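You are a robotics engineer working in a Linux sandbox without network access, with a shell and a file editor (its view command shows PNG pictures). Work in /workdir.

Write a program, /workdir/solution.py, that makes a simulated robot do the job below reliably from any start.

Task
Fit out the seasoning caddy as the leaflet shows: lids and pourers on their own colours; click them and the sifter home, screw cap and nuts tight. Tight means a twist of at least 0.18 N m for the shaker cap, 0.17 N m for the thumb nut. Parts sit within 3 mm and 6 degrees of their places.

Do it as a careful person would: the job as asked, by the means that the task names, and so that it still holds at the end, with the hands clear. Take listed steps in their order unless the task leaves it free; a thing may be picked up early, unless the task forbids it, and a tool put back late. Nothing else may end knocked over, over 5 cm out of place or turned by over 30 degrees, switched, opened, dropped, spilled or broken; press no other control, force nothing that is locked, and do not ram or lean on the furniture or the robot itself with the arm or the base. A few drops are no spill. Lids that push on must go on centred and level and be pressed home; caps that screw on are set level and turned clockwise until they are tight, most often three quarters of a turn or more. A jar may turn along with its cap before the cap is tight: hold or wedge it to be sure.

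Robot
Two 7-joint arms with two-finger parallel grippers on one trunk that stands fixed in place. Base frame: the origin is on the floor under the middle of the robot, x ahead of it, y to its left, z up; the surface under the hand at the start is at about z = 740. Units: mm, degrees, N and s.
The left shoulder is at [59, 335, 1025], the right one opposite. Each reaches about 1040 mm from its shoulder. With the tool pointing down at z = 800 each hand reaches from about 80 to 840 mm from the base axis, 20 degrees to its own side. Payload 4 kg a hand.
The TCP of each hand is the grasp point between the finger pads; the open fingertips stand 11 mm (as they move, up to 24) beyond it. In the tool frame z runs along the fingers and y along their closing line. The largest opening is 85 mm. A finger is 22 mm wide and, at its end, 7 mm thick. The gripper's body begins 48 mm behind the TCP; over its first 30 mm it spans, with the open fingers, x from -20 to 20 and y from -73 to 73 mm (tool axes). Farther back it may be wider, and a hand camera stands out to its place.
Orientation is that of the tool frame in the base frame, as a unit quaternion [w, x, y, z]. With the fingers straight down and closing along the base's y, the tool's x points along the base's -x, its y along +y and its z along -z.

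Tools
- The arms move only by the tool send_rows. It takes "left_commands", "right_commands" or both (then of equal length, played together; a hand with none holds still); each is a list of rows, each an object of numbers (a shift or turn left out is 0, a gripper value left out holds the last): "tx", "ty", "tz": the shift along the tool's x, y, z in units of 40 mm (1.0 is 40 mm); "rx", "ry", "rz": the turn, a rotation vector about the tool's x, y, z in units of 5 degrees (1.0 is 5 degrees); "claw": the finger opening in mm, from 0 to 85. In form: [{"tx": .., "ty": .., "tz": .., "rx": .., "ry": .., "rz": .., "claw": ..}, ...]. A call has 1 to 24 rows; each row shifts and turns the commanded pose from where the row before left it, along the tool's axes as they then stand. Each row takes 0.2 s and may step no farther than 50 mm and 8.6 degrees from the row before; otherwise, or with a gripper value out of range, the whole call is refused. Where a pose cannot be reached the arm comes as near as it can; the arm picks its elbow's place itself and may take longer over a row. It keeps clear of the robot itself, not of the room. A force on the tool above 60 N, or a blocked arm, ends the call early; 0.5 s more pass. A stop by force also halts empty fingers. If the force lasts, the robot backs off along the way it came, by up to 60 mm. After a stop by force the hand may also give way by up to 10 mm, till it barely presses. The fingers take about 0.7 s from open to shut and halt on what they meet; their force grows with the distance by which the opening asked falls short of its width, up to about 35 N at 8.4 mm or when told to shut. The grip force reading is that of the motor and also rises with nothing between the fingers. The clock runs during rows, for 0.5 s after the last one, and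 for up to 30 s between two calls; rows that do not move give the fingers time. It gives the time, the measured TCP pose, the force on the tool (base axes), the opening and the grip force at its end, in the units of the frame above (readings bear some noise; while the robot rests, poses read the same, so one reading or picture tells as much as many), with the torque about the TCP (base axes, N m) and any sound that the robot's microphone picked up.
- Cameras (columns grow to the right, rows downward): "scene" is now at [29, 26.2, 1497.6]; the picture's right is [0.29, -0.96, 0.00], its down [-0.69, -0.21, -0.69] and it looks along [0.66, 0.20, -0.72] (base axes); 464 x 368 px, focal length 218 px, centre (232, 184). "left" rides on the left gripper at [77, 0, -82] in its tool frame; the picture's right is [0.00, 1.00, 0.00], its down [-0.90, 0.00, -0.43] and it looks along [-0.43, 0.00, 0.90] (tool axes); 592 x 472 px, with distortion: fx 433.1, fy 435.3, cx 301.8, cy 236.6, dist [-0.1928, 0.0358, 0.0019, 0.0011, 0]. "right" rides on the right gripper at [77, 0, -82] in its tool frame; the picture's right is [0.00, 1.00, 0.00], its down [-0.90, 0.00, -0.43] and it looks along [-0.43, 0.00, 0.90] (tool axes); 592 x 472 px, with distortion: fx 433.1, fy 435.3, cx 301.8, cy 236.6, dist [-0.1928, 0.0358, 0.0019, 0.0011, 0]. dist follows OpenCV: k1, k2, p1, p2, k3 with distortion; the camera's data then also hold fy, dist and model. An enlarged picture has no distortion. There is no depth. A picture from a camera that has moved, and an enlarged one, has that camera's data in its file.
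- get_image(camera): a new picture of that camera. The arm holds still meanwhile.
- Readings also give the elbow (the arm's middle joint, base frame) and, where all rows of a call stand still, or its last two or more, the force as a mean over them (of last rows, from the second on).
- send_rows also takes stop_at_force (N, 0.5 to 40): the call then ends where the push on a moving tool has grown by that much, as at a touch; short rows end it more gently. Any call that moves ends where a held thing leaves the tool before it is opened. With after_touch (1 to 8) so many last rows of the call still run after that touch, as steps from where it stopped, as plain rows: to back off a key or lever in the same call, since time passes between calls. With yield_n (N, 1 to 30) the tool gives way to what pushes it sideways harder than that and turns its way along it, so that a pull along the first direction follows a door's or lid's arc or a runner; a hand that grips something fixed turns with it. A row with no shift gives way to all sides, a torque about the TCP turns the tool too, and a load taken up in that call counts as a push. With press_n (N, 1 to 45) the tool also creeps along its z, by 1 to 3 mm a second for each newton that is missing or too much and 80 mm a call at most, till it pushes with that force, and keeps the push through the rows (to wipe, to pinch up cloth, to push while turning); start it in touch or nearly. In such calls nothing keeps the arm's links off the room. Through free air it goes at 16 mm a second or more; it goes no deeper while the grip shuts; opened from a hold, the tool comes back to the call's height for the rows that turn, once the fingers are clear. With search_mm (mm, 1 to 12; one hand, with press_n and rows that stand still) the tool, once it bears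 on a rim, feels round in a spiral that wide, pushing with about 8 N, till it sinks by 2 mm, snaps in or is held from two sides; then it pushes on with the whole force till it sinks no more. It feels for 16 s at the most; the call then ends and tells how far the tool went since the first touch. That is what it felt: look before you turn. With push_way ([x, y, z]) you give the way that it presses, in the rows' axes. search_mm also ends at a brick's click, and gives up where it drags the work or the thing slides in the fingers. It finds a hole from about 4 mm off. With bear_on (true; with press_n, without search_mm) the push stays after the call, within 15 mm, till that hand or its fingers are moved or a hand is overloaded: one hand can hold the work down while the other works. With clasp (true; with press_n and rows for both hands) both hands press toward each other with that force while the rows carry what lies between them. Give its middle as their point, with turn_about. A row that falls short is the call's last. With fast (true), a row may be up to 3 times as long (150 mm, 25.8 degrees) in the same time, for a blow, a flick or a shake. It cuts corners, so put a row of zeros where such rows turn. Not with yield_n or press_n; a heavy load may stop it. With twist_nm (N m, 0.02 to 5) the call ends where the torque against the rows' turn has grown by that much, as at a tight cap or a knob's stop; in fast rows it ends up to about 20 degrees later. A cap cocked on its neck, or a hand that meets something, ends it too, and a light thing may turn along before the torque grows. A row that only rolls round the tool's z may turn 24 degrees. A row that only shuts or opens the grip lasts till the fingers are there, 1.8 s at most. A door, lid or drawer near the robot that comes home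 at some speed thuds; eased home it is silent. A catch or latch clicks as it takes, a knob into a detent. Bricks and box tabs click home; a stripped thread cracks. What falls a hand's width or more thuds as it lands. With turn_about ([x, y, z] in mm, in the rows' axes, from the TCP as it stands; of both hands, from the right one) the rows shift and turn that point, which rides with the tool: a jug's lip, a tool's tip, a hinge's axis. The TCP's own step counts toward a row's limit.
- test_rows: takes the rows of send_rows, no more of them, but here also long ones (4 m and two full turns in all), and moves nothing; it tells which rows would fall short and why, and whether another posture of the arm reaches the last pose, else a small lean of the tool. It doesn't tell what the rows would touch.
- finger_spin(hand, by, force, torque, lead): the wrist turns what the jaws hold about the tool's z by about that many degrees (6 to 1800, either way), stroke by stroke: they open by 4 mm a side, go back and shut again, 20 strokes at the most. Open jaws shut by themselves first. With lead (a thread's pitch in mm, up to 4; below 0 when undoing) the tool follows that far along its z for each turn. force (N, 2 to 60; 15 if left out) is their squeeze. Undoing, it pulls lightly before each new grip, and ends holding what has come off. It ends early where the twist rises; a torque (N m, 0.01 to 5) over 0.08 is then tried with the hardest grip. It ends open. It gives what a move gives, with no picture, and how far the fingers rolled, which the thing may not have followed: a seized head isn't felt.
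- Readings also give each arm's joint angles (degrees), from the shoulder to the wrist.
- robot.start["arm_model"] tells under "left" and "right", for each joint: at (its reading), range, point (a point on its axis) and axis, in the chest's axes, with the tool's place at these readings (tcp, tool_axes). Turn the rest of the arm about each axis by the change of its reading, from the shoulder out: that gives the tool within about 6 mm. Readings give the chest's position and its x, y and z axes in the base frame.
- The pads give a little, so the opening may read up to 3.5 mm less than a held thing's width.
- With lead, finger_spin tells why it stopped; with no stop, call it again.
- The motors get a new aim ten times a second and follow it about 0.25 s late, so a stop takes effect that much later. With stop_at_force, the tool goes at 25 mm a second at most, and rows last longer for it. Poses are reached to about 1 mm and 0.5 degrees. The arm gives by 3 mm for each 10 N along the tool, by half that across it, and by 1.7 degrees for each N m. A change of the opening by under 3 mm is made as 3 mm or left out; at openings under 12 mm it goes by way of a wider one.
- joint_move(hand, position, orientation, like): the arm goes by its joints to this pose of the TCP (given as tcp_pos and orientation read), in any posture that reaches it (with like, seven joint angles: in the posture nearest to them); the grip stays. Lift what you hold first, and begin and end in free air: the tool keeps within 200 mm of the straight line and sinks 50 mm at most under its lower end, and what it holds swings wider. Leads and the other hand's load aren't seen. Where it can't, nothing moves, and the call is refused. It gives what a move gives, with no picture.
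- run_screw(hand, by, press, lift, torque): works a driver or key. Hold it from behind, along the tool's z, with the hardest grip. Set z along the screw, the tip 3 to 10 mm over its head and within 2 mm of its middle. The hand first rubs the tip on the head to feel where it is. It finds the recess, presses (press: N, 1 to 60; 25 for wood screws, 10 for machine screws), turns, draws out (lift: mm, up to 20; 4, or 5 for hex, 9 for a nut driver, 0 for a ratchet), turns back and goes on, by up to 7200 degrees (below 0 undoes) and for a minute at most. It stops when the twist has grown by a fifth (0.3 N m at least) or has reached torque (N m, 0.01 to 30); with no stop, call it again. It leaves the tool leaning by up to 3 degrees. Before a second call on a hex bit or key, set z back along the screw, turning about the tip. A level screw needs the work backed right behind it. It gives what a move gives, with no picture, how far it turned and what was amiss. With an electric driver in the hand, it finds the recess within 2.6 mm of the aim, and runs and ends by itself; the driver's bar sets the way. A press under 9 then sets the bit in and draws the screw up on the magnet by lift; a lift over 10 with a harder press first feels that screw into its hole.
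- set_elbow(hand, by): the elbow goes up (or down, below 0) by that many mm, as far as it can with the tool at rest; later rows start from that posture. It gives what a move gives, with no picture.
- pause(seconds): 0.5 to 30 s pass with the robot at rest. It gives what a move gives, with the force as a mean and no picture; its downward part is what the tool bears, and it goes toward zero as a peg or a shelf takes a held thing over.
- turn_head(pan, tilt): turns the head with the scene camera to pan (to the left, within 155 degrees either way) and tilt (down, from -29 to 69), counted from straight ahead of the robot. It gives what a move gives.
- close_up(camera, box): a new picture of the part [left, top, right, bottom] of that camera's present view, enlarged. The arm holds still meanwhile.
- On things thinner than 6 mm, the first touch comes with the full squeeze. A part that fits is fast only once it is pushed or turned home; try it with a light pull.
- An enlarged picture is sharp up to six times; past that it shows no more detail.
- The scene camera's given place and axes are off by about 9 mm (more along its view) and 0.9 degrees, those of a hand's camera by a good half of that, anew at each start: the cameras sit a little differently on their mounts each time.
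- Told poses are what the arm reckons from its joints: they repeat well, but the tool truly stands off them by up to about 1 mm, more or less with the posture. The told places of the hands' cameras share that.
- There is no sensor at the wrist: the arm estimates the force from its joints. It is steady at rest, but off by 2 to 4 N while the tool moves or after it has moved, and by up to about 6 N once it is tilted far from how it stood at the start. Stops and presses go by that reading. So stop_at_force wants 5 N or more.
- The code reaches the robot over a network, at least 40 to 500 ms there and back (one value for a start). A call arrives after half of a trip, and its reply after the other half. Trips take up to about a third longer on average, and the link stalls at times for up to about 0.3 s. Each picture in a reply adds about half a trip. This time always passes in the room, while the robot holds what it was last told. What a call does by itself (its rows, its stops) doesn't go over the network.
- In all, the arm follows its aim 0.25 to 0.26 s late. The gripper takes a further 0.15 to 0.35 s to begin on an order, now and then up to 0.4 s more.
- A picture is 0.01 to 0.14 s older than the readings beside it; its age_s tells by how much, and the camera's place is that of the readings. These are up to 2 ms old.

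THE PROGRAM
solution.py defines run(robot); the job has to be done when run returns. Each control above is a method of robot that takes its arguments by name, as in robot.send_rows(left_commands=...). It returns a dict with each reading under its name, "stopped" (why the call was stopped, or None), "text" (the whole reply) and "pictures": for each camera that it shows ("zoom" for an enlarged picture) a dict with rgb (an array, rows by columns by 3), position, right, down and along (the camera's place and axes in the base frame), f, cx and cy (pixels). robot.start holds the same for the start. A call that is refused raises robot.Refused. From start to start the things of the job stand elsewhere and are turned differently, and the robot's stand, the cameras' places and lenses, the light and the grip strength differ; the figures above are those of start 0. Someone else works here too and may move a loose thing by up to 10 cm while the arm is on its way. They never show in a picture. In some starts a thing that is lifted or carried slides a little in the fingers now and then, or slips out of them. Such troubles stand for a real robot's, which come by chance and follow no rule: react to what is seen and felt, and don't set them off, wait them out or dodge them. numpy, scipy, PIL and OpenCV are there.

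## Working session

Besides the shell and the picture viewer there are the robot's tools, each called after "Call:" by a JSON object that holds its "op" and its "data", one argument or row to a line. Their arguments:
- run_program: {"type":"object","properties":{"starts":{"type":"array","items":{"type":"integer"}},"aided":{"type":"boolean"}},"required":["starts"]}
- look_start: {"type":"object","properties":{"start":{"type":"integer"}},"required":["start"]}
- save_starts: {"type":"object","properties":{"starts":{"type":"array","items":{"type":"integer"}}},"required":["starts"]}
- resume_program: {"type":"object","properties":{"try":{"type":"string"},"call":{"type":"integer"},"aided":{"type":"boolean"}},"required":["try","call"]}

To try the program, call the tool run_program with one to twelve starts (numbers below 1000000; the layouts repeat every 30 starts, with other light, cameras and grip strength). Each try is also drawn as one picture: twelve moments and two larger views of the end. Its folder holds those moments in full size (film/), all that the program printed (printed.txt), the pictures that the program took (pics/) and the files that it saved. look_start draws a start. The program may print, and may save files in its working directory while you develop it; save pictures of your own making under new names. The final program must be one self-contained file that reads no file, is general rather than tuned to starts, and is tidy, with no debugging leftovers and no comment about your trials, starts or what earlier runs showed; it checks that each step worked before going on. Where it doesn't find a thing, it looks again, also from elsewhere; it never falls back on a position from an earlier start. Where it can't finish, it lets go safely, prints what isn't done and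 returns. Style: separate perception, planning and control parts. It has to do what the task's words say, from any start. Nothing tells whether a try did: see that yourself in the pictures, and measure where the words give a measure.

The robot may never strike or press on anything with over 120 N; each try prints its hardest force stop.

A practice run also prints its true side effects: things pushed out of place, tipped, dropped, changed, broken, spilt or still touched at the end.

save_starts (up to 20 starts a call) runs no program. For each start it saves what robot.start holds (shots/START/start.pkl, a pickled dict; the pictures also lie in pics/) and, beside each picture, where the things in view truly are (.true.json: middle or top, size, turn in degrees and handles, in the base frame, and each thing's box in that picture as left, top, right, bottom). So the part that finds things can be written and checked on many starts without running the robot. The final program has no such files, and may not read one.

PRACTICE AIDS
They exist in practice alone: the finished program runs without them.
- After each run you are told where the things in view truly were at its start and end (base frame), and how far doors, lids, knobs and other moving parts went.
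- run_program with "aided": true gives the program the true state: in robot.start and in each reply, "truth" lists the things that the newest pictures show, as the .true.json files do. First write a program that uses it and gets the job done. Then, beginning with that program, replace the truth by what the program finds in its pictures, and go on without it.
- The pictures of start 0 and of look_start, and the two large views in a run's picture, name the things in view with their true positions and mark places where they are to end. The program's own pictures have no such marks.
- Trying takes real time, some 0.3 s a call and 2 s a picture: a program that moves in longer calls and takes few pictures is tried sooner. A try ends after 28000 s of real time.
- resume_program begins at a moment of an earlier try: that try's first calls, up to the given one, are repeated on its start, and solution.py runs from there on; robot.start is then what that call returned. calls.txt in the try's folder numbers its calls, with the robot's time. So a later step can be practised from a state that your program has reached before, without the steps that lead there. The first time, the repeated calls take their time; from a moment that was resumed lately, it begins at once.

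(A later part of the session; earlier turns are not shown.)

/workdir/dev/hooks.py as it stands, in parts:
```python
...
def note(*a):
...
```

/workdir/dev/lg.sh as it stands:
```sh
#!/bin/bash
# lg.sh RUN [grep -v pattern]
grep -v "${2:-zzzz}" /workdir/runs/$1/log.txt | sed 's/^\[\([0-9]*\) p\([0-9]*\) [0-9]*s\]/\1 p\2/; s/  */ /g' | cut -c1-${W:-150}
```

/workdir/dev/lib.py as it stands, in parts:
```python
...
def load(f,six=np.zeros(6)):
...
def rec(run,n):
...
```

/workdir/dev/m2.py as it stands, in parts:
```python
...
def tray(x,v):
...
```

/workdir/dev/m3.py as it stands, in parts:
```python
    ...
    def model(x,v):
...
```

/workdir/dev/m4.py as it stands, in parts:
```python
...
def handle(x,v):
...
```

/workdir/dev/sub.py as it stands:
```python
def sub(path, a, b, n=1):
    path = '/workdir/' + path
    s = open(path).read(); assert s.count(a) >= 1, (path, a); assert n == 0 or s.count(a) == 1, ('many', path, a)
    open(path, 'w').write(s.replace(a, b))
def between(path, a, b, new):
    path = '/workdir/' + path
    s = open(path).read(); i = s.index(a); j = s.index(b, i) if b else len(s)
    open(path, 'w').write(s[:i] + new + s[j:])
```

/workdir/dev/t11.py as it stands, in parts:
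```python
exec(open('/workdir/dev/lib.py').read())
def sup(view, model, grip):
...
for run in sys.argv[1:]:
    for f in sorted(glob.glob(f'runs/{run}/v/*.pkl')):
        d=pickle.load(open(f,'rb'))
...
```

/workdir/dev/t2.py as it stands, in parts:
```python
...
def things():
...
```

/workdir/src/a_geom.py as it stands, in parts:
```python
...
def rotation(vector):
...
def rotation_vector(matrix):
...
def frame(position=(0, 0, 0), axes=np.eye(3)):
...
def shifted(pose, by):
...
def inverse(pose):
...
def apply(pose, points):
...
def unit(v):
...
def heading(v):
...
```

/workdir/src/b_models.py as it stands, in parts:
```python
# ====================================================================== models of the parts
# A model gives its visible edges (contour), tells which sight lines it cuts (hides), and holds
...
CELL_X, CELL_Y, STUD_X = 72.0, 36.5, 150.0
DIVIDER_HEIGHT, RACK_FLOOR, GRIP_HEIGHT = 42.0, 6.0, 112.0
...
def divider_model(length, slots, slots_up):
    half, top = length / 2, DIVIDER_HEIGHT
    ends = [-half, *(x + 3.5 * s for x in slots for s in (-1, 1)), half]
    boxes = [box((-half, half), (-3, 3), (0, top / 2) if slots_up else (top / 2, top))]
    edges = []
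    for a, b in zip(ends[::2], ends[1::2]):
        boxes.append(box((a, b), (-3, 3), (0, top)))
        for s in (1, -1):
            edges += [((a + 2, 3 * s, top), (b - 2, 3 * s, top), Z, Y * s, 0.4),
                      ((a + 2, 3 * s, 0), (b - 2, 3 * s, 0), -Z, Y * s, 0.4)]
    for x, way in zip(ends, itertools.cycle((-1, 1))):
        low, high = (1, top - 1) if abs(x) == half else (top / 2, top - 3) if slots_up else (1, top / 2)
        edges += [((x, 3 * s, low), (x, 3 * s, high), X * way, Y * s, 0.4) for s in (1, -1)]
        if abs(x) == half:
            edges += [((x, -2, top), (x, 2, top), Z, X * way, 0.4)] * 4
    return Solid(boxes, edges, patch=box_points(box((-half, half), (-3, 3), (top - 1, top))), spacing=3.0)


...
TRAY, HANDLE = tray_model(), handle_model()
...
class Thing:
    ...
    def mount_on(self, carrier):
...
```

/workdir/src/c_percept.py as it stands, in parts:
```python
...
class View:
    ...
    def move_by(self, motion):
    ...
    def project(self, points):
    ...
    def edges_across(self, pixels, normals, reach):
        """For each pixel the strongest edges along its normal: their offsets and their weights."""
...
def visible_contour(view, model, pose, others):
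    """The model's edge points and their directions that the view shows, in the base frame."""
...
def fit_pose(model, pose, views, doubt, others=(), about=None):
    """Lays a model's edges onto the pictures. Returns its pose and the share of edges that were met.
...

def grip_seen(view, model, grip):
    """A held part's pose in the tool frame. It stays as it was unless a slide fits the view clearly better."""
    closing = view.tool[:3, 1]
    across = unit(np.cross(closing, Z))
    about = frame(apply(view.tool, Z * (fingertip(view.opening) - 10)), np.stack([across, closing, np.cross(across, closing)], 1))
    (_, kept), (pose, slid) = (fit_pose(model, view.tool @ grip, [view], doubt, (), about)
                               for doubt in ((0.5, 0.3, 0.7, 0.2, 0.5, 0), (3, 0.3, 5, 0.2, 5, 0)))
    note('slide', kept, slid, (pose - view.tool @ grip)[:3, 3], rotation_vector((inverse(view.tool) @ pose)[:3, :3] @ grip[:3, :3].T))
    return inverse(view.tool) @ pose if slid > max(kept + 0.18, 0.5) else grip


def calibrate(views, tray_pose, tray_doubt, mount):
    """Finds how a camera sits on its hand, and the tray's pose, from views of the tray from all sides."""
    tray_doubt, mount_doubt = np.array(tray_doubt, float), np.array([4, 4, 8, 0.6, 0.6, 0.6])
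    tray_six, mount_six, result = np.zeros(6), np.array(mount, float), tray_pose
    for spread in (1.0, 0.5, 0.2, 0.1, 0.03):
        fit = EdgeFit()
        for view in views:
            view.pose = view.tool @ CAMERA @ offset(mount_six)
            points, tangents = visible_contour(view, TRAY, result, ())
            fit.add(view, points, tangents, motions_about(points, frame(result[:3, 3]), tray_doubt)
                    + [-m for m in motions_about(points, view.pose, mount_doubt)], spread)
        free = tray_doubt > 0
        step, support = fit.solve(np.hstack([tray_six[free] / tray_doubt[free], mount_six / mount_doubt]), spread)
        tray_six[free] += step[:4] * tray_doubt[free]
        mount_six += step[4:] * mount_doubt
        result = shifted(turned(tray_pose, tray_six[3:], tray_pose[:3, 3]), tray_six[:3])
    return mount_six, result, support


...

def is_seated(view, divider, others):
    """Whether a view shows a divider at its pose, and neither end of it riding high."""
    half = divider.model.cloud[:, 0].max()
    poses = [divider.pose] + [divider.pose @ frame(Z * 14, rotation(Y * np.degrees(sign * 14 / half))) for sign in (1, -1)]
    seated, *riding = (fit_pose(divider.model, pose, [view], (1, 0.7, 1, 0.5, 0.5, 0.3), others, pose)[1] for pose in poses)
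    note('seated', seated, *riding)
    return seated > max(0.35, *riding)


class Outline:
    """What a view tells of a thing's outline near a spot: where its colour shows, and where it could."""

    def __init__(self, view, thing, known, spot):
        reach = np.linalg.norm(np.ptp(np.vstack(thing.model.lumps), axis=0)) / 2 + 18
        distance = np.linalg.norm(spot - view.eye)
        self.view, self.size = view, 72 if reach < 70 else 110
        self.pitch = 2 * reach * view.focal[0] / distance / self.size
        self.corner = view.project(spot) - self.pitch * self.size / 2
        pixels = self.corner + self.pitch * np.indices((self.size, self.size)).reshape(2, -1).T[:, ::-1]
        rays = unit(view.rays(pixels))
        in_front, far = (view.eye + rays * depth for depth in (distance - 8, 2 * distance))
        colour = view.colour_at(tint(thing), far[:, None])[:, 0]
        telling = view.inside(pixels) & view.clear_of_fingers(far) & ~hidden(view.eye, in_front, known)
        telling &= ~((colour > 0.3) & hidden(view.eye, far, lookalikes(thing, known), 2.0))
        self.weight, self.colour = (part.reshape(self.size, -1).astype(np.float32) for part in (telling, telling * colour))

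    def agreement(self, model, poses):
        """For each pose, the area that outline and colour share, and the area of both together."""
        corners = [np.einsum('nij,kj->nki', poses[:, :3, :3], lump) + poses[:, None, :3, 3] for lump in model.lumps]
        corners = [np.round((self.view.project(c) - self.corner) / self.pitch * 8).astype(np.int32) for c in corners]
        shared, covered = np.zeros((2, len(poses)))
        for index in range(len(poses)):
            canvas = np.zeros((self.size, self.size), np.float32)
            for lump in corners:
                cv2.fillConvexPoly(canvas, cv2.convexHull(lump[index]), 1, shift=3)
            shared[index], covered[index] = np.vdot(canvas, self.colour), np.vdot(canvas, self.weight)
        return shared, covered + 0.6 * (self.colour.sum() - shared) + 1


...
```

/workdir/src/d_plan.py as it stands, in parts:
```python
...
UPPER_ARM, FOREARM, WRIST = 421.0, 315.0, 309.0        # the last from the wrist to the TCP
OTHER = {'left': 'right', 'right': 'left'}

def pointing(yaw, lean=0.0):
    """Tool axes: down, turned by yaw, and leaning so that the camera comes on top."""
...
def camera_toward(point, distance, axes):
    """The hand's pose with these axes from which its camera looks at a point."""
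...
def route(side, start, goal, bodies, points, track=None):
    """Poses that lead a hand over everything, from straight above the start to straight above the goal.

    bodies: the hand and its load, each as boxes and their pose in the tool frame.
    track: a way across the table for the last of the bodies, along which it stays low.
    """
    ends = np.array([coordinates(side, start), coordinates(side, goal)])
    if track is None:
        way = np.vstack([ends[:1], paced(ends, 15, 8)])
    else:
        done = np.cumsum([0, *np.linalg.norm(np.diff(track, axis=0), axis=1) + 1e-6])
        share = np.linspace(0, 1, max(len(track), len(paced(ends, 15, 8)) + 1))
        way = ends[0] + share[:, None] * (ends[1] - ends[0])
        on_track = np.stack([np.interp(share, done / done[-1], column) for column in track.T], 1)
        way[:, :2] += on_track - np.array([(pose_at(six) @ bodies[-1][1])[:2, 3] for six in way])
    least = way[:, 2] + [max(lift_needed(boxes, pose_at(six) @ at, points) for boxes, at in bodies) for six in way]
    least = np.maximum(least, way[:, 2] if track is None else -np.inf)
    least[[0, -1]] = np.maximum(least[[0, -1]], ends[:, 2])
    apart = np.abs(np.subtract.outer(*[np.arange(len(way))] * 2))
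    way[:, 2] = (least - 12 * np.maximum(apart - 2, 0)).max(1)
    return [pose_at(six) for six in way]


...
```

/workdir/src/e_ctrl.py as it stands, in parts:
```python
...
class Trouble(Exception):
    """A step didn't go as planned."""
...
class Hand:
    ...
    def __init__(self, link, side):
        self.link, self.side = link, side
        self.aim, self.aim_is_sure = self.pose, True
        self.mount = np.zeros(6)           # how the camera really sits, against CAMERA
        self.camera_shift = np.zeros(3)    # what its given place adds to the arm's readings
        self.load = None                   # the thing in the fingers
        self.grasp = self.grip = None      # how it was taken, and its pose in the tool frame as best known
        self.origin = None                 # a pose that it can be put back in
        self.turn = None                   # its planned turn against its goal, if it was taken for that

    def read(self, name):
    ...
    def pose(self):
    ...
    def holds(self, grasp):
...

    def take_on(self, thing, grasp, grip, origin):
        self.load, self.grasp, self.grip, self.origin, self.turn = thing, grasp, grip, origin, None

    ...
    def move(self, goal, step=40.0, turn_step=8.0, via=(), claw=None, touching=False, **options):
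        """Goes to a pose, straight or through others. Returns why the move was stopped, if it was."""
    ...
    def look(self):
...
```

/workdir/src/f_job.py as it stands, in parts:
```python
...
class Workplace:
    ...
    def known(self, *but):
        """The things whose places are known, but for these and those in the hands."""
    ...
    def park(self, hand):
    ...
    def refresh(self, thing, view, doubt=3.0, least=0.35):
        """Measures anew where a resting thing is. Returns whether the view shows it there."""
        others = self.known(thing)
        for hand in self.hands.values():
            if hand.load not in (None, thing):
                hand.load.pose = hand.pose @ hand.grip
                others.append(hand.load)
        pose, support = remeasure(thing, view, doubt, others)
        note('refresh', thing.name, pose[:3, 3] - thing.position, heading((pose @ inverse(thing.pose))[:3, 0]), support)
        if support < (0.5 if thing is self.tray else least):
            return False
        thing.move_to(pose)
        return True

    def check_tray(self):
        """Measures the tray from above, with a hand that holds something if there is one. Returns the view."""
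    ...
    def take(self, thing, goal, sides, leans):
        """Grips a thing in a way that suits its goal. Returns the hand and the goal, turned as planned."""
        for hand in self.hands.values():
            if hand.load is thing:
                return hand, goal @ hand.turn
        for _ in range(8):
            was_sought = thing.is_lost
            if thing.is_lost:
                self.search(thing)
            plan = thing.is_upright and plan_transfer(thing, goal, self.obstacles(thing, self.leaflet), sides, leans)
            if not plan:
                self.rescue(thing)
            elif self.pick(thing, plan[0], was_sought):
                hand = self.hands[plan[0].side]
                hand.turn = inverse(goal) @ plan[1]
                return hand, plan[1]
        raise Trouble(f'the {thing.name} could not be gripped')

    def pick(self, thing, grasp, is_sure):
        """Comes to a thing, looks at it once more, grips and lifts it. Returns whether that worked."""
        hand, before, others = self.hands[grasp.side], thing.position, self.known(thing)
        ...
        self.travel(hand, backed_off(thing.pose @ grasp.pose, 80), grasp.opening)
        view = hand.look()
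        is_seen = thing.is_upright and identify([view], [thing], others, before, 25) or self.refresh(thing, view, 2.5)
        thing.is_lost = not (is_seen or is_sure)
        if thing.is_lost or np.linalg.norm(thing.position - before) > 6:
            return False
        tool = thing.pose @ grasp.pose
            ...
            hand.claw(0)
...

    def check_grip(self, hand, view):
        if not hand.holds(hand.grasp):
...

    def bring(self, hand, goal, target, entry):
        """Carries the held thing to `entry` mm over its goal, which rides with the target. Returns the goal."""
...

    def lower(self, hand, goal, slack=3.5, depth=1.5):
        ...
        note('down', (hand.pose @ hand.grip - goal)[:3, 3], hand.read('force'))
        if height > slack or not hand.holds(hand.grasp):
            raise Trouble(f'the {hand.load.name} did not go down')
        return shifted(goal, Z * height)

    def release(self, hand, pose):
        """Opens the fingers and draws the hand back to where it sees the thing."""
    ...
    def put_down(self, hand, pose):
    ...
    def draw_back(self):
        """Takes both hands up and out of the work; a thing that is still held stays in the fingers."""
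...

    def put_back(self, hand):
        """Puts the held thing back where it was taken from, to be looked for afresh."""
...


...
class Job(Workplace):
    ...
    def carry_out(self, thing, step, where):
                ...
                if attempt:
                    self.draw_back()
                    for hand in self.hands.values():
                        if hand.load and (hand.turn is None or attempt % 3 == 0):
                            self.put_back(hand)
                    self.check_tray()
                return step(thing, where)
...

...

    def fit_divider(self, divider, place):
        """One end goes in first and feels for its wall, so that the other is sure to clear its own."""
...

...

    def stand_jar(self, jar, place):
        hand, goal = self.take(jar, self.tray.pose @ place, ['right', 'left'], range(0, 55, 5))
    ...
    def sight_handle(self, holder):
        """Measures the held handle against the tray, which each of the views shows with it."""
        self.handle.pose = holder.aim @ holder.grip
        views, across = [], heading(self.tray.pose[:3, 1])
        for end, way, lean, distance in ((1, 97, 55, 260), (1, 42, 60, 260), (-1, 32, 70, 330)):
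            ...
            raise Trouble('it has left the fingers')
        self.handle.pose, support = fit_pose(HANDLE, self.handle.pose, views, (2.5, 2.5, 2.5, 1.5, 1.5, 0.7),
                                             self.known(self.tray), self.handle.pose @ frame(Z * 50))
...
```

View /workdir/tmp/a.png

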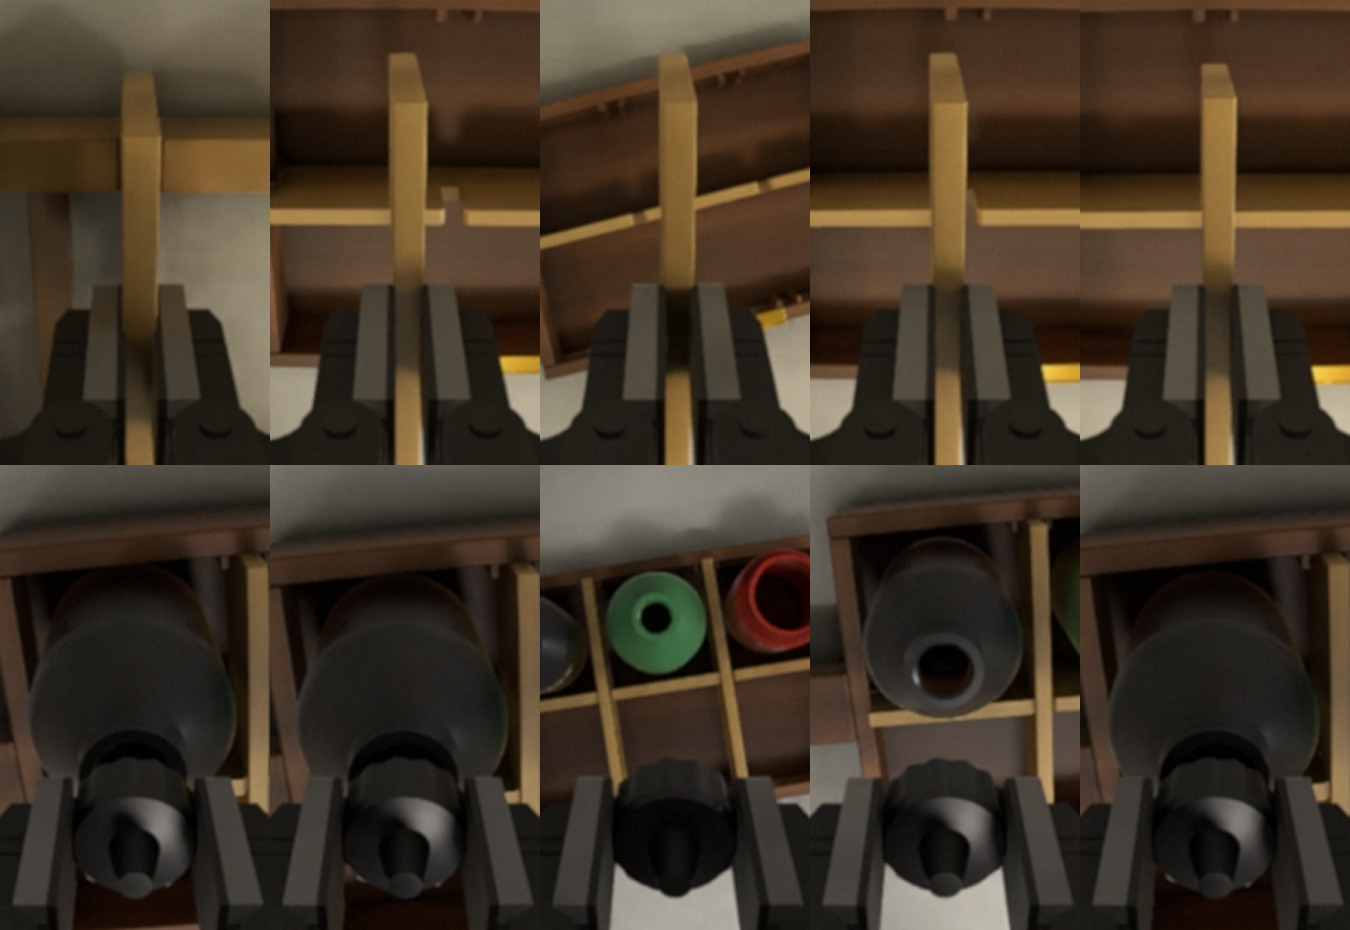

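```bash
cd /workdir && python3 - <<'EOF'
exec(open('dev/sub.py').read())
sub('src/b_models.py','''        if abs(x) == half:
            edges += [((x, -2, top), (x, 2, top), Z, X * way, 0.4)] * 4
''','''        if abs(x) == half or slots_up:
            edges += [((x, -2, top), (x, 2, top), Z, X * way, 0.4)] * 4
        if abs(x) == half:
            edges += [((x, -2, 0), (x, 2, 0), -Z, X * way, 0.4)] * 2
''')
EOF
cat > dev/t12.py <<'EOF'
exec(open('/workdir/dev/lib.py').read())
def kept(before, now, model, grip):
    points, tangents = visible_contour(before, model, before.tool @ grip, ())
    crosswise = np.abs(tangents @ before.tool[:3, 1]) > 0.7
    pixels = before.project(points[crosswise])
    if len(pixels)<2: return -1,0,0
    normals = unit(before.project((points + 0.1 * tangents)[crosswise]) - pixels)[:, ::-1] * (1, -1)
    (was, weight), (place, found) = (view.edges_across(pixels, normals, 5) for view in (before, now))
    same = ((np.abs(place - was[:, :1]) < 1.5) & (found > 0.2)).any(1)
    return np.average(same, weights=weight[:,0]+1e-6), len(pixels), weight[:,0].mean()
for run in sys.argv[1:]:
    before=None; print('\n'+run,end=' '); last=None
    for f in sorted(glob.glob(f'runs/{run}/v/*.pkl')):
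        d=pickle.load(open(f,'rb')); n=int(f[-7:-4])
        if d['load'] is None: before=n; last=None; continue
        if d['load']==1: continue
        v=rec(run,n); b=rec(run,before); th=v.things[v.load]
        if abs(v.opening-b.opening)>3 or last is not None and n>last+1: continue
        if last is None: grip=v.grip; print(f'| {v.load}@{n}',end=' '); last=n
        print('%.2f'%kept(b,v,th.model,grip)[0],end=' ')
EOF
(python3 dev/t12.py 028_start2 023_start0 023_start2 023_start3 023_start4 > tmp/o1.txt &  python3 dev/t12.py 023_start5 023_start6 023_start7 023_start8 > tmp/o2.txt; wait); cat tmp/o1.txt tmp/o2.txt
```

```text
028_start2 | 2@18 0.20 0.20 | 2@34 1.00 0.50 | 3@43 0.00 0.00 
023_start0 | 2@18 0.60 0.60 | 3@27 1.00 1.00 | 4@32 1.00 0.00 | 5@38 0.96 0.96 | 6@43 0.86 0.88 | 7@48 0.98 0.98 | 8@54 0.96 0.97 | 9@59 0.90 0.86 | 10@68 0.82 0.83 | 11@74 0.93 0.89 | 12@79 0.98 0.97 | 13@84 0.97 0.98 | 14@90 0.96 0.96 | 15@95 0.89 0.91 | 16@101 0.89 0.88 | 17@106 0.94 0.96 | 18@120 0.96 0.96 | 19@136 0.95 0.93 
023_start2 | 2@18 1.00 1.00 | 3@23 0.86 0.57 | 4@28 1.00 1.00 | 5@33 0.94 0.95 | 6@38 0.88 0.86 | 7@43 0.96 0.96 | 8@48 0.87 0.58 | 9@54 0.89 0.54 | 10@61 0.58 0.72 | 11@67 0.93 0.60 | 12@73 0.78 0.79 | 13@78 0.96 0.97 | 14@83 0.92 0.92 | 15@89 0.78 0.77 | 16@95 0.91 0.90 | 17@101 0.92 0.98 | 18@115 1.00 0.97 | 19@130 0.71 0.90 
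023_start3 | 2@18 0.61 0.61 | 4@24 1.00 1.00 | 3@30 1.00 1.00 | 5@36 0.94 0.29 | 6@41 0.94 0.93 | 7@46 0.99 0.96 
023_start4 | 2@18 0.93 0.93 | 3@23 1.00 0.64 | 4@28 1.00 1.00 | 5@33 0.91 0.93 | 6@38 0.92 0.90 
023_start5 | 2@18 1.00 1.00 | 3@28 1.00 1.00 | 4@34 1.00 0.00 | 5@40 0.93 0.94 | 6@45 0.94 0.92 | 7@51 0.95 0.94 | 8@56 0.92 0.94 | 9@63 0.86 0.85 | 10@70 0.78 0.78 | 11@76 0.99 0.82 | 12@82 0.95 0.94 | 13@87 0.78 0.84 | 14@101 0.96 0.96 | 15@106 0.96 0.88 | 16@112 0.90 0.91 | 17@117 0.96 0.98 | 18@133 0.82 0.89 | 19@149 0.93 0.98 
023_start6 | 2@18 1.00 1.00 | 3@23 1.00 1.00 | 4@29 1.00 1.00 | 5@34 0.97 0.95 | 6@40 0.90 0.93 | 7@45 0.98 0.97 | 8@50 0.95 0.98 | 9@55 0.90 0.92 | 10@60 0.63 0.86 | 11@66 0.99 0.91 | 12@72 0.93 0.93 
023_start7 | 2@18 0.00 0.00 | 3@23 0.83 0.83 | 4@28 1.00 1.00 | 5@34 0.89 0.90 | 6@39 0.90 0.92 | 7@45 0.95 0.97 | 8@50 0.89 0.69 
023_start8 | 2@18 0.67 1.00 | 4@23 0.56 0.56 
```

```bash
cd /workdir && python3 - <<'EOF'
exec(open('dev/sub.py').read())
sub('src/b_models.py','''        if abs(x) == half or slots_up:
            edges += [((x, -2, top), (x, 2, top), Z, X * way, 0.4)] * 4
        if abs(x) == half:
            edges += [((x, -2, 0), (x, 2, 0), -Z, X * way, 0.4)] * 2
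''','''        if abs(x) == half or slots_up:
            edges += [((x, -2, top), (x, 2, top), Z, X * way, 0.4)] * 4
''')
between('src/c_percept.py','def grip_seen(','def calibrate(','''def divider_seen(view, divider, pose, others, sinkings):
    """A divider's pose in a view from the side, where it may be that much lower than thought or tipped."""
    fits = [fit_pose(divider.model, shifted(pose, -Z * sunk), [view], (2, 0.7, 2.5, 1, 2, 0.3), others,
                     shifted(pose, Z * (DIVIDER_HEIGHT / 2 - sunk))) for sunk in sinkings]
    note('divider', *[(round(s, 2), (inverse(pose) @ p)[:3, 3].round(1).tolist(), round(rotation_vector((inverse(pose) @ p)[:3, :3])[1], 1).item()) for p, s in fits])
    return max(fits, key=lambda fit: fit[1])


''')
between('src/c_percept.py','def is_seated(','class Outline','')
sub('src/d_plan.py','''    least = np.maximum(least, way[:, 2] if track is None else -np.inf)
''','''    least = np.maximum(least, way[:, 2]) if track is None else least + SAG
''')
sub('src/d_plan.py','''OTHER = {''','''SAG = 12.0                                             # room for a load to sink in the fingers
OTHER = {''')
sub('src/e_ctrl.py','''        self.turn = None                   # its planned turn against its goal, if it was taken for that
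''','')
sub('src/e_ctrl.py','''        self.load, self.grasp, self.grip, self.origin, self.turn = thing, grasp, grip, origin, None''','''        self.load, self.grasp, self.grip, self.origin = thing, grasp, grip, origin''')
sub('src/f_job.py','''        for hand in self.hands.values():
            if hand.load is thing:
                return hand, goal @ hand.turn
''','')
sub('src/f_job.py','''                hand = self.hands[plan[0].side]
                hand.turn = inverse(goal) @ plan[1]
                return hand, plan[1]
''','''                return self.hands[plan[0].side], plan[1]
''')
between('src/f_job.py','    def check_grip(','    def bring(','')
sub('src/f_job.py','''            view = hand.look()
            self.check_grip(hand, view)
            if self.refresh(target, view, 4.0''','''            hand.check_load()
            if self.refresh(target, hand.look(), 4.0''')
sub('src/e_ctrl.py','''    def take_on(''','''    def check_load(self):
        if not self.holds(self.grasp):
            raise Trouble(f'the {self.load.name} has left the fingers')

    def take_on(''')
sub('src/f_job.py','''        if height > slack or not hand.holds(hand.grasp):
            raise''','''        hand.check_load()
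        if height > slack:
            raise''')
sub('src/f_job.py','''                    self.draw_back()
                    for hand in self.hands.values():
                        if hand.load and (hand.turn is None or attempt % 3 == 0):
                            self.put_back(hand)
                    self.check_tray()''','''                    self.let_go()
                    self.check_tray()''')
between('src/f_job.py','    def put_back(','# ======','''    def let_go(self):
        """Puts what is still held back where it was taken from, to be looked for afresh."""
        self.draw_back()
        for hand in self.hands.values():
            if hand.load:
                hand.load.is_lost = True
                self.put_down(hand, hand.origin)


''')
sub('src/f_job.py','''        self.draw_back()
        for hand in self.hands.values():
            if hand.load:
                self.put_back(hand)
        for hand''','''        self.let_go()
        for hand''')
between('src/f_job.py','    def fit_divider(','    def stand_jar(','''    def side_view(self, point, way, lean, distance):
        """A picture by the right hand of what the left one holds, laid onto the tray that it shows as well."""
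        axes = pointing(heading(self.tray.pose[:3, 1]) + way + 180, lean)
        if np.linalg.norm(self.right.aim - camera_toward(point, distance, axes)) > 10:
            self.right.move(camera_toward(point, distance, axes), 45, claw=85)
        view = self.right.look()
        self.left.check_load()
        self.left.load.pose = self.left.pose @ self.left.grip
        seen, support = fit_pose(TRAY, self.tray.pose, [view], (2.5, 2.5, 2, 0.3, 0.3, 0.4), [*self.known(self.tray), self.left.load])
        note('side view', seen[:3, 3] - self.tray.position, support)
        view.move_by(self.tray.pose @ inverse(seen))
        return view

    def fit_divider(self, divider, place):
        """One end goes in first and feels for its wall, so that the other is sure to clear its own."""
        hand, goal = self.take(divider, self.tray.pose @ place, ['left'], (0, 10, 20))
        goal = self.bring(hand, goal, self.tray, 64)
        lookout = goal[:3, 3] + Z * 45, 45, 70, 300
        seen, support = divider_seen(self.side_view(*lookout), divider, hand.pose @ hand.grip, self.known(), (0, 8, 16))
        slide = inverse(divider.pose) @ seen
        if support < 0.35 or slide[2, 3] < -8:
            raise Trouble('it has slid in the fingers')
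        hand.grip = hand.grip @ frame(slide[:3, 3] * (1, 0, 1), rotation(rotation_vector(slide[:3, :3]) * Y))
        slant = np.degrees(5 / divider.model.cloud[:, 0].max())
        for along, height, tip, step in ((-2.5, 48, slant, 4), (-2.5, 27, slant, 1.5), (1.8, 27, slant, 1),
                                         (2.3, 22.5, 0, 1.5), (1.9, 3, 0, 2), (1.9, -0.5, 0, 1)):
            stopped = hand.move(goal @ frame((along, 0, height), rotation(Y * tip)) @ inverse(hand.grip), step, 1.0,
                                touching=True, stop_at_force=10)
            reached = (inverse(goal) @ hand.pose @ hand.grip)[:3, 3]
            note('slide to', along, height, reached, hand.read('force'))
            if reached[2] > max(height + 2.5, 6) or stopped and height > 3:
                raise Trouble('it did not go into its slot')
        seen, support = divider_seen(self.side_view(*lookout), divider, goal, self.known(), (0, -8, -16))
        if support < 0.3 or apply(seen, divider.model.patch)[:, 2].max() > goal[2, 3] + DIVIDER_HEIGHT + 8:
            raise Trouble('it does not sit in its slot')
        self.release(hand, goal)
        divider.mount_on(self.tray)
        self.check_tray()

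''')
between('src/f_job.py','        self.handle.pose = holder.aim @ holder.grip\n','        self.handle.pose, support','''        views = [self.side_view(apply(self.tray.pose, np.array([end * STUD_X, 0, 48])), *lookout)
                 for end, *lookout in ((1, 97, 55, 260), (1, 42, 60, 260), (-1, 32, 70, 330))]
        self.right.move(shifted(self.right.aim, Z * 40 - Y * 300), 45)
        self.park(self.right)
''')
EOF
python3 dev/build.py stop=3
```

```text
(no output)
```

Call:
{"op": "run_program", "data": {
  "starts": [2,8],
  "aided": true
}}

```text
start 2: the program ran to its end; ended at 266 s after 134 calls; force stops 0; side effects: none; picture: runs/030_start2/film.png
truly, at the start (base frame, mm): caddy tray middle [613.0, 217.0, 764.0], turned -87.0 degrees; long divider middle [578.0, 445.0, 767.0], turned 8.0 degrees; short divider middle [573.0, 487.0, 767.0], turned 8.0 degrees; short divider middle [567.0, 529.0, 767.0], turned 8.0 degrees; salt pot middle [667.0, -221.0, 772.0], turned -90.0 degrees; sugar pot middle [710.0, -2.0, 772.0], turned -108.0 degrees; pepper pot middle [674.0, -100.0, 772.0], turned -111.0 degrees; soy cruet middle [772.0, -123.0, 785.0], turned -87.0 degrees; vinegar cruet middle [813.0, -43.0, 785.0], turned -111.0 degrees; chilli shaker middle [770.0, -236.0, 780.0], turned -109.0 degrees; carrying handle middle [781.0, 190.0, 801.0], turned -92.0 degrees; pot lid middle [582.0, -114.0, 753.0], turned -96.0 degrees; pot lid middle [571.0, -227.0, 753.0], turned -91.0 degrees; pot lid middle [623.0, -5.0, 753.0], turned -100.0 degrees; pourer middle [532.0, -11.0, 755.0], turned -65.0 degrees; pourer middle [472.0, -62.0, 755.0], turned -52.0 degrees
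truly, at the end (base frame, mm): caddy tray middle [620.0, 218.0, 764.0], turned -87.0 degrees; long divider middle [620.0, 218.0, 767.0], turned -87.0 degrees; short divider middle [619.0, 254.0, 767.0], turned 3.0 degrees; short divider middle [623.0, 182.0, 767.0], turned 2.0 degrees; salt pot middle [667.0, -221.0, 772.0], turned -90.0 degrees; sugar pot middle [710.0, -2.0, 772.0], turned -108.0 degrees; pepper pot middle [674.0, -100.0, 772.0], turned -111.0 degrees; soy cruet middle [772.0, -123.0, 785.0], turned -87.0 degrees; vinegar cruet middle [813.0, -43.0, 785.0], turned -111.0 degrees; chilli shaker middle [770.0, -236.0, 780.0], turned -109.0 degrees; carrying handle middle [781.0, 190.0, 801.0], turned -92.0 degrees; pot lid middle [582.0, -114.0, 753.0], turned -96.0 degrees; pot lid middle [571.0, -227.0, 753.0], turned -91.0 degrees; pot lid middle [623.0, -5.0, 753.0], turned -100.0 degrees; pourer middle [532.0, -11.0, 755.0], turned -65.0 degrees; pourer middle [472.0, -62.0, 755.0], turned -52.0 degrees

start 8: the program ran to its end; ended at 253 s after 133 calls; force stops 0; side effects: none; picture: runs/030_start8/film.png
truly, at the start (base frame, mm): caddy tray middle [561.0, 212.0, 764.0], turned -98.0 degrees; long divider middle [707.0, 441.0, 767.0], turned 9.0 degrees; short divider middle [701.0, 482.0, 767.0], turned 9.0 degrees; short divider middle [694.0, 524.0, 767.0], turned 9.0 degrees; salt pot middle [686.0, -201.0, 772.0], turned -97.0 degrees; sugar pot middle [677.0, -14.0, 772.0], turned -85.0 degrees; pepper pot middle [713.0, -118.0, 772.0], turned -75.0 degrees; soy cruet middle [815.0, -116.0, 785.0], turned -80.0 degrees; vinegar cruet middle [760.0, 1.0, 785.0], turned -88.0 degrees; chilli shaker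 middle [769.0, -219.0, 780.0], turned -83.0 degrees; carrying handle middle [736.0, 214.0, 801.0], turned -81.0 degrees; pot lid middle [612.0, -122.0, 753.0], turned -83.0 degrees; pot lid middle [590.0, -230.0, 753.0], turned -76.0 degrees; pot lid middle [596.0, -24.0, 753.0], turned -81.0 degrees; pourer middle [518.0, -14.0, 755.0], turned -69.0 degrees; pourer middle [508.0, -99.0, 755.0], turned -60.0 degrees
truly, at the end (base frame, mm): caddy tray middle [566.0, 209.0, 764.0], turned -98.0 degrees; long divider middle [567.0, 209.0, 767.0], turned -98.0 degrees; short divider middle [571.0, 244.0, 767.0], turned -7.0 degrees; short divider middle [562.0, 173.0, 767.0], turned -8.0 degrees; salt pot middle [686.0, -201.0, 772.0], turned -97.0 degrees; sugar pot middle [677.0, -14.0, 772.0], turned -85.0 degrees; pepper pot middle [713.0, -118.0, 772.0], turned -75.0 degrees; soy cruet middle [815.0, -116.0, 785.0], turned -80.0 degrees; vinegar cruet middle [760.0, 1.0, 785.0], turned -88.0 degrees; chilli shaker middle [769.0, -219.0, 780.0], turned -83.0 degrees; carrying handle middle [736.0, 214.0, 801.0], turned -81.0 degrees; pot lid middle [612.0, -122.0, 753.0], turned -83.0 degrees; pot lid middle [590.0, -230.0, 753.0], turned -76.0 degrees; pot lid middle [596.0, -24.0, 753.0], turned -81.0 degrees; pourer middle [518.0, -14.0, 755.0], turned -69.0 degrees; pourer middle [508.0, -99.0, 755.0], turned -60.0 degrees
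```

```bash
cd /workdir && for r in $(ls runs | tail -2); do echo $r; W=170 bash dev/lg.sh $r 'found\|route\|grip\|held\|miss'; done
```

```text
030_start2
18 p7 camera left [-1.78 1.66 -8.37 -0.39 -0.39 0.14] [-0.71 0.67 -0.05] [613.77 217.38 740.25] -87.35 0.70
34 p13 camera right [ 2.87 1.3 12.69 -0.28 -0.55 -0.4 ] [ 0.2 1.63 -0.79] [615.06 216.85 740.28] -87.29 0.73
39 p15 =========== step 0 long divider call 39 real 114
39 p15 pick long divider left 6 [578.44 445.34 792.44 187.94 0. -0. ]
44 p16 refresh long divider [ 0.03 -0.42 0. ] -0.15 0.74
48 p17 refresh long divider [ 0.01 -0.01 0. ] -0.20 0.66
52 p18 refresh tray [-0.26 0.02 0. ] 0.00 0.76
56 p19 side view [2.78 0.19 1.33] 0.69
56 p19 divider (0.63, [-0.6, -0.0, 0.6], -0.0) (0.4, [-1.4, 0.4, -2.6], 2.1) (0.23, [-0.1, -0.0, -10.6], -0.1)
57 p19 slide to -2.50 48 [-2.51 0.6 48.33] [-1.3 -0.2 -1.4]
58 p19 slide to -2.50 27 [-2.11 0.48 27.13] [-0.3 -0.8 1.1]
59 p19 slide to 1.80 27 [ 2.21 0.78 27.03] [-0.4 2.2 0.6]
60 p19 slide to 2.30 22.50 [ 2.97 0.39 23.09] [-0.4 -0.4 1.3]
61 p19 slide to 1.90 3 [2.85 0.1 1.99] [ 0.1 -0.3 0.4]
62 p19 slide to 1.90 -0.50 [2.83 0.33 0.79] [-2.4 0.6 4.4]
63 p20 side view [ 3.16 -2.36 1.3 ] 0.62
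63 p20 divider (0.54, [0.6, 0.0, 1.0], 0.4) (0.55, [1.2, -0.3, 1.8], 0.1) (0.32, [0.4, -0.3, 11.0], 0.4)
72 p21 refresh tray [ 0.9 -2.92 0. ] -0.14 0.71
72 p21 =========== step 1 short divider call 72 real 215
72 p21 pick short divider left 6 [594.09 489.53 792.44 187.96 0. -0. ]
79 p23 refresh short divider [-0.02 -0.08 0. ] 0.08 0.64
83 p24 refresh tray [-0.42 0.39 0. ] 0.00 0.72
87 p25 side view [2.46 0.21 1.62] 0.73
87 p25 divider (0.57, [-0.7, 0.5, 1.2], -0.1) (0.32, [-0.1, 0.7, -3.6], -1.6) (0.17, [-1.3, 0.1, -16.1], 0.9)
88 p25 slide to -2.50 48 [-2.4 -0.43 47.26] [-0.8 -0.3 2.6]
89 p25 slide to -2.50 27 [-2.21 -0.74 26.46] [ 0.5 -0.5 -0.6]
90 p25 slide to 1.80 27 [ 1.94 -0.39 26.86] [-1.4 -0.8 0.8]
91 p25 slide to 2.30 22.50 [ 2.36 -0.01 22.61] [ 0.8 -0.8 1. ]
92 p25 slide to 1.90 3 [ 2.66 -0.22 2.26] [ 1. 0.1 -0.1]
93 p25 slide to 1.90 -0.50 [ 2.73 -0.12 1.22] [-1.9 0.7 3.9]
94 p26 side view [5.31 1.47 1.61] 0.66
94 p26 divider (0.46, [0.1, 0.1, 0.7], -0.1) (0.55, [-0.4, -0.5, 1.5], 0.0) (0.34, [-0.2, -0.9, 9.7], -0.2)
102 p27 refresh tray [3.22 0.87 0. ] -0.22 0.72
102 p27 =========== step 2 short divider call 102 real 300
102 p27 pick short divider left 6 [588.47 531.26 792.44 187.68 0. -0. ]
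109 p29 refresh short divider [ 0. -0.48 0. ] -0.06 0.62
113 p30 refresh tray [-0.18 0.19 0. ] -0.04 0.66
119 p31 side view [2.49 0.21 1.25] 0.71
119 p31 divider (0.52, [-0.8, 0.4, 1.4], -0.0) (0.29, [-1.4, 0.4, -6.5], 1.6) (0.2, [-1.3, 0.5, -15.6], 0.9)
120 p31 slide to -2.50 48 [-1.86 -0.12 48.06] [-0.4 1.9 -0.2]
121 p31 slide to -2.50 27 [-2.27 -0.09 26.96] [ 0. 0.5 -0.9]
122 p31 slide to 1.80 27 [ 2.17 0.41 27.51] [-1. 0.2 1.1]
123 p31 slide to 2.30 22.50 [ 2.67 0.49 22.84] [-1.1 -1.7 0.6]
124 p31 slide to 1.90 3 [2.87 0.62 3.84] [-0.3 0.4 2. ]
125 p31 slide to 1.90 -0.50 [2.85 0.42 1.49] [-1. 0.3 2.7]
126 p32 side view [5.75 1.77 1.18] 0.65
126 p32 divider (0.49, [-0.7, 0.0, 0.5], 0.6) (0.52, [-1.1, -0.7, 1.7], 0.8) (0.35, [-0.7, -0.3, 10.4], 0.2)
134 p33 refresh tray [3.45 1.14 0. ] 0.53 0.71
134 p33 =========== step 3 black cruet call 134 real 397
134 p33 END real 397
030_start8
18 p7 camera left [ 1.83 0.93 -9.31 0.16 -0.12 0.12] [-1.06 0.81 0.17] [562.27 211.94 740.62] -97.79 0.78
34 p13 camera right [ 3.66 2.75 -5.87 0.71 -0.13 0.06] [ 0.5 1.37 -0.68] [561.1 211.28 740.54] -97.78 0.78
39 p15 =========== step 0 long divider call 39 real 108
39 p15 pick long divider left 6 [707.74 441.6 792.44 188.89 0. -0. ]
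48 p17 refresh long divider [ 0.08 -0.01 0. ] 0.01 0.77
52 p18 refresh tray [0.06 0.09 0. ] -0.01 0.81
56 p19 side view [-1.44 -0.66 0.07] 0.76
56 p19 divider (0.65, [-0.4, 0.4, 0.3], -0.3) (0.39, [-0.2, 0.1, -6.0], -0.4) (0.25, [-1.6, -0.2, -14.7], 2.8)
57 p19 slide to -2.50 48 [-2.38 0.02 48.05] [-0.2 1.1 1.9]
58 p19 slide to -2.50 27 [-2.47 -0.12 27.15] [0.3 0. 3.1]
59 p19 slide to 1.80 27 [ 1.9 0.4 26.65] [0.9 0.9 2.1]
60 p19 slide to 2.30 22.50 [ 2.58 0.35 22.15] [ 1.5 -1. 1.6]
61 p19 slide to 1.90 3 [2.47 0.44 2.15] [-0.8 -0.1 2. ]
62 p19 slide to 1.90 -0.50 [2.63 0.39 0.15] [-1.8 0. 6.7]
63 p20 side view [-1.27 -3.47 0.08] 0.68
63 p20 divider (0.56, [0.1, 0.3, 0.8], 0.2) (0.57, [0.7, -0.1, 1.6], 0.0) (0.33, [-0.3, -0.3, 11.3], 0.7)
71 p21 refresh tray [ 0.12 -2.82 0. ] 0.12 0.83
71 p21 =========== step 1 short divider call 71 real 216
71 p21 pick short divider left 6 [723.09 486.57 792.44 188.91 0. -0. ]
78 p23 refresh short divider [ 0.36 -0.4 0. ] 0.05 0.79
82 p24 refresh tray [-0.38 -0.01 0. ] -0.04 0.81
88 p25 side view [-0.74 -0.81 0.23] 0.81
88 p25 divider (0.63, [-0.5, 0.2, 0.7], -0.2) (0.36, [-0.1, 0.2, -4.9], -1.1) (0.19, [0.3, -0.0, -18.5], -2.3)
89 p25 slide to -2.50 48 [-2.67 0.3 47.92] [-0.2 0.2 3.3]
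90 p25 slide to -2.50 27 [-2.51 -0.18 27.02] [1. 0.4 3.6]
91 p25 slide to 1.80 27 [ 1.42 0.67 26.97] [-1.4 -0.5 2.1]
92 p25 slide to 2.30 22.50 [ 2.44 0.04 22.64] [-0.3 -0.3 1.8]
93 p25 slide to 1.90 3 [2.52 0.14 2.67] [ 0.9 -1. 2.4]
94 p25 slide to 1.90 -0.50 [2.53 0.16 0.96] [ 1. -0.9 6.5]
95 p26 side view [ 1.79 -0.31 0.23] 0.75
95 p26 divider (0.66, [0.1, -0.3, 0.8], -0.5) (0.68, [-0.3, -0.9, 1.8], -0.5) (0.41, [-0.3, -0.8, 9.3], 0.0)
103 p27 refresh tray [2.79 0.48 0. ] -0.25 0.83
103 p27 =========== step 2 short divider call 103 real 298
103 p27 pick short divider left 6 [717.51 527.81 792.44 188.91 0. -0. ]
110 p29 refresh short divider [ 0.54 -0.25 0. ] -0.01 0.80
114 p30 refresh tray [-0.19 -0.12 0. ] 0.01 0.80
118 p31 side view [-0.79 -0.77 0.12] 0.77
118 p31 divider (0.63, [0.1, 0.3, 0.5], -0.4) (0.38, [0.4, 0.1, -5.1], -1.2) (0.21, [-0.3, 0.2, -15.6], 0.4)
119 p31 slide to -2.50 48 [-1.94 -0.64 47.83] [0.9 0.9 1.5]
120 p31 slide to -2.50 27 [-1.91 -0.12 26.43] [0. 1.9 2.6]
121 p31 slide to 1.80 27 [ 1.67 -0.33 27.18] [-2.5 1.9 2.6]
122 p31 slide to 2.30 22.50 [ 2.86 -0.14 22.67] [-0.7 0.1 2.1]
123 p31 slide to 1.90 3 [ 2.79 -0.35 2.47] [0.2 0.9 2. ]
124 p31 slide to 1.90 -0.50 [ 2.89 -0.34 0.67] [-1.2 1.1 6. ]
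125 p32 side view [ 1.27 -1.2 0.18] 0.70
125 p32 divider (0.58, [-0.4, -0.1, 1.1], 0.2) (0.6, [-0.9, -0.9, 2.1], 0.4) (0.39, [-0.6, -0.1, 10.5], -0.1)
133 p33 refresh tray [ 2.13 -0.57 0. ] 0.46 0.85
133 p33 =========== step 3 black cruet call 133 real 386
133 p33 END real 386
```

```bash
cd /workdir && python3 dev/build.py resume=030_start2:3
```

```text
(no output)
```

Call:
{"op": "resume_program", "data": {
  "try": "030_start2",
  "call": 134,
  "aided": true
}}

```text
start 2: the program ran to its end; ended at 2783 s after 1259 calls; force stops 0; side effects: caddy nut1 is still touched; picture: runs/031_start2/film.png
truly, at the start (base frame, mm): caddy tray middle [613.0, 217.0, 764.0], turned -87.0 degrees; long divider middle [578.0, 445.0, 767.0], turned 8.0 degrees; short divider middle [573.0, 487.0, 767.0], turned 8.0 degrees; short divider middle [567.0, 529.0, 767.0], turned 8.0 degrees; salt pot middle [667.0, -221.0, 772.0], turned -90.0 degrees; sugar pot middle [710.0, -2.0, 772.0], turned -108.0 degrees; pepper pot middle [674.0, -100.0, 772.0], turned -111.0 degrees; soy cruet middle [772.0, -123.0, 785.0], turned -87.0 degrees; vinegar cruet middle [813.0, -43.0, 785.0], turned -111.0 degrees; chilli shaker middle [770.0, -236.0, 780.0], turned -109.0 degrees; carrying handle middle [781.0, 190.0, 801.0], turned -92.0 degrees; pot lid middle [582.0, -114.0, 753.0], turned -96.0 degrees; pot lid middle [571.0, -227.0, 753.0], turned -91.0 degrees; pot lid middle [623.0, -5.0, 753.0], turned -100.0 degrees; pourer middle [532.0, -11.0, 755.0], turned -65.0 degrees; pourer middle [472.0, -62.0, 755.0], turned -52.0 degrees
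truly, at the end (base frame, mm): caddy tray middle [617.0, 259.0, 764.0], turned -91.0 degrees; long divider middle [618.0, 258.0, 767.0], turned -91.0 degrees; short divider middle [619.0, 295.0, 767.0], turned 0.0 degrees; short divider middle [618.0, 222.0, 767.0], turned -1.0 degrees; salt pot middle [582.0, 333.0, 778.0], turned -79.0 degrees; sugar pot middle [583.0, 254.0, 778.0], turned -108.0 degrees; pepper pot middle [582.0, 182.0, 778.0], turned -100.0 degrees; soy cruet middle [656.0, 333.0, 791.0], turned -90.0 degrees; vinegar cruet middle [657.0, 260.0, 791.0], turned -93.0 degrees; chilli shaker middle [655.0, 182.0, 786.0], turned -140.0 degrees; carrying handle middle [618.0, 260.0, 835.0], turned -91.0 degrees; pot lid middle [582.0, 333.0, 818.0], turned -54.0 degrees; pot lid middle [584.0, 254.0, 818.0], turned -66.0 degrees; pot lid middle [582.0, 182.0, 818.0], turned -84.0 degrees; shaker cap middle [655.0, 182.0, 825.0], turned 174.0 degrees; thumb nut middle [620.0, 409.0, 785.0], turned -25.0 degrees
Setback with the cap: the left hand was stopped in row 2 (left hand): the held thing left the tool.
Setback with the cap: the left hand was stopped in row 2 (left hand): the held thing left the tool.
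Setback with the handle: the handle did not go down.
Setback with the handle: the handle did not go down.
Setback with the thumb nut: it did not get tight.
Setback with the thumb nut: the left hand was stopped in row 4 (left hand): the held thing left the tool.
Setback with the thumb nut: the left hand was stopped in row 4 (left hand): the held thing left the tool.
Setback with the thumb nut: the left hand was stopped in row 4 (left hand): the held thing left the tool.
Setback with the thumb nut: it did not get tight.
Setback with the thumb nut: the left hand was stopped in row 3 (left hand): the held thing left the tool.
Setback with the thumb nut: the left hand was stopped in row 1 (left hand): the held thing left the tool.
<run_path>.Trouble: the thumb nut could not be fitted
```

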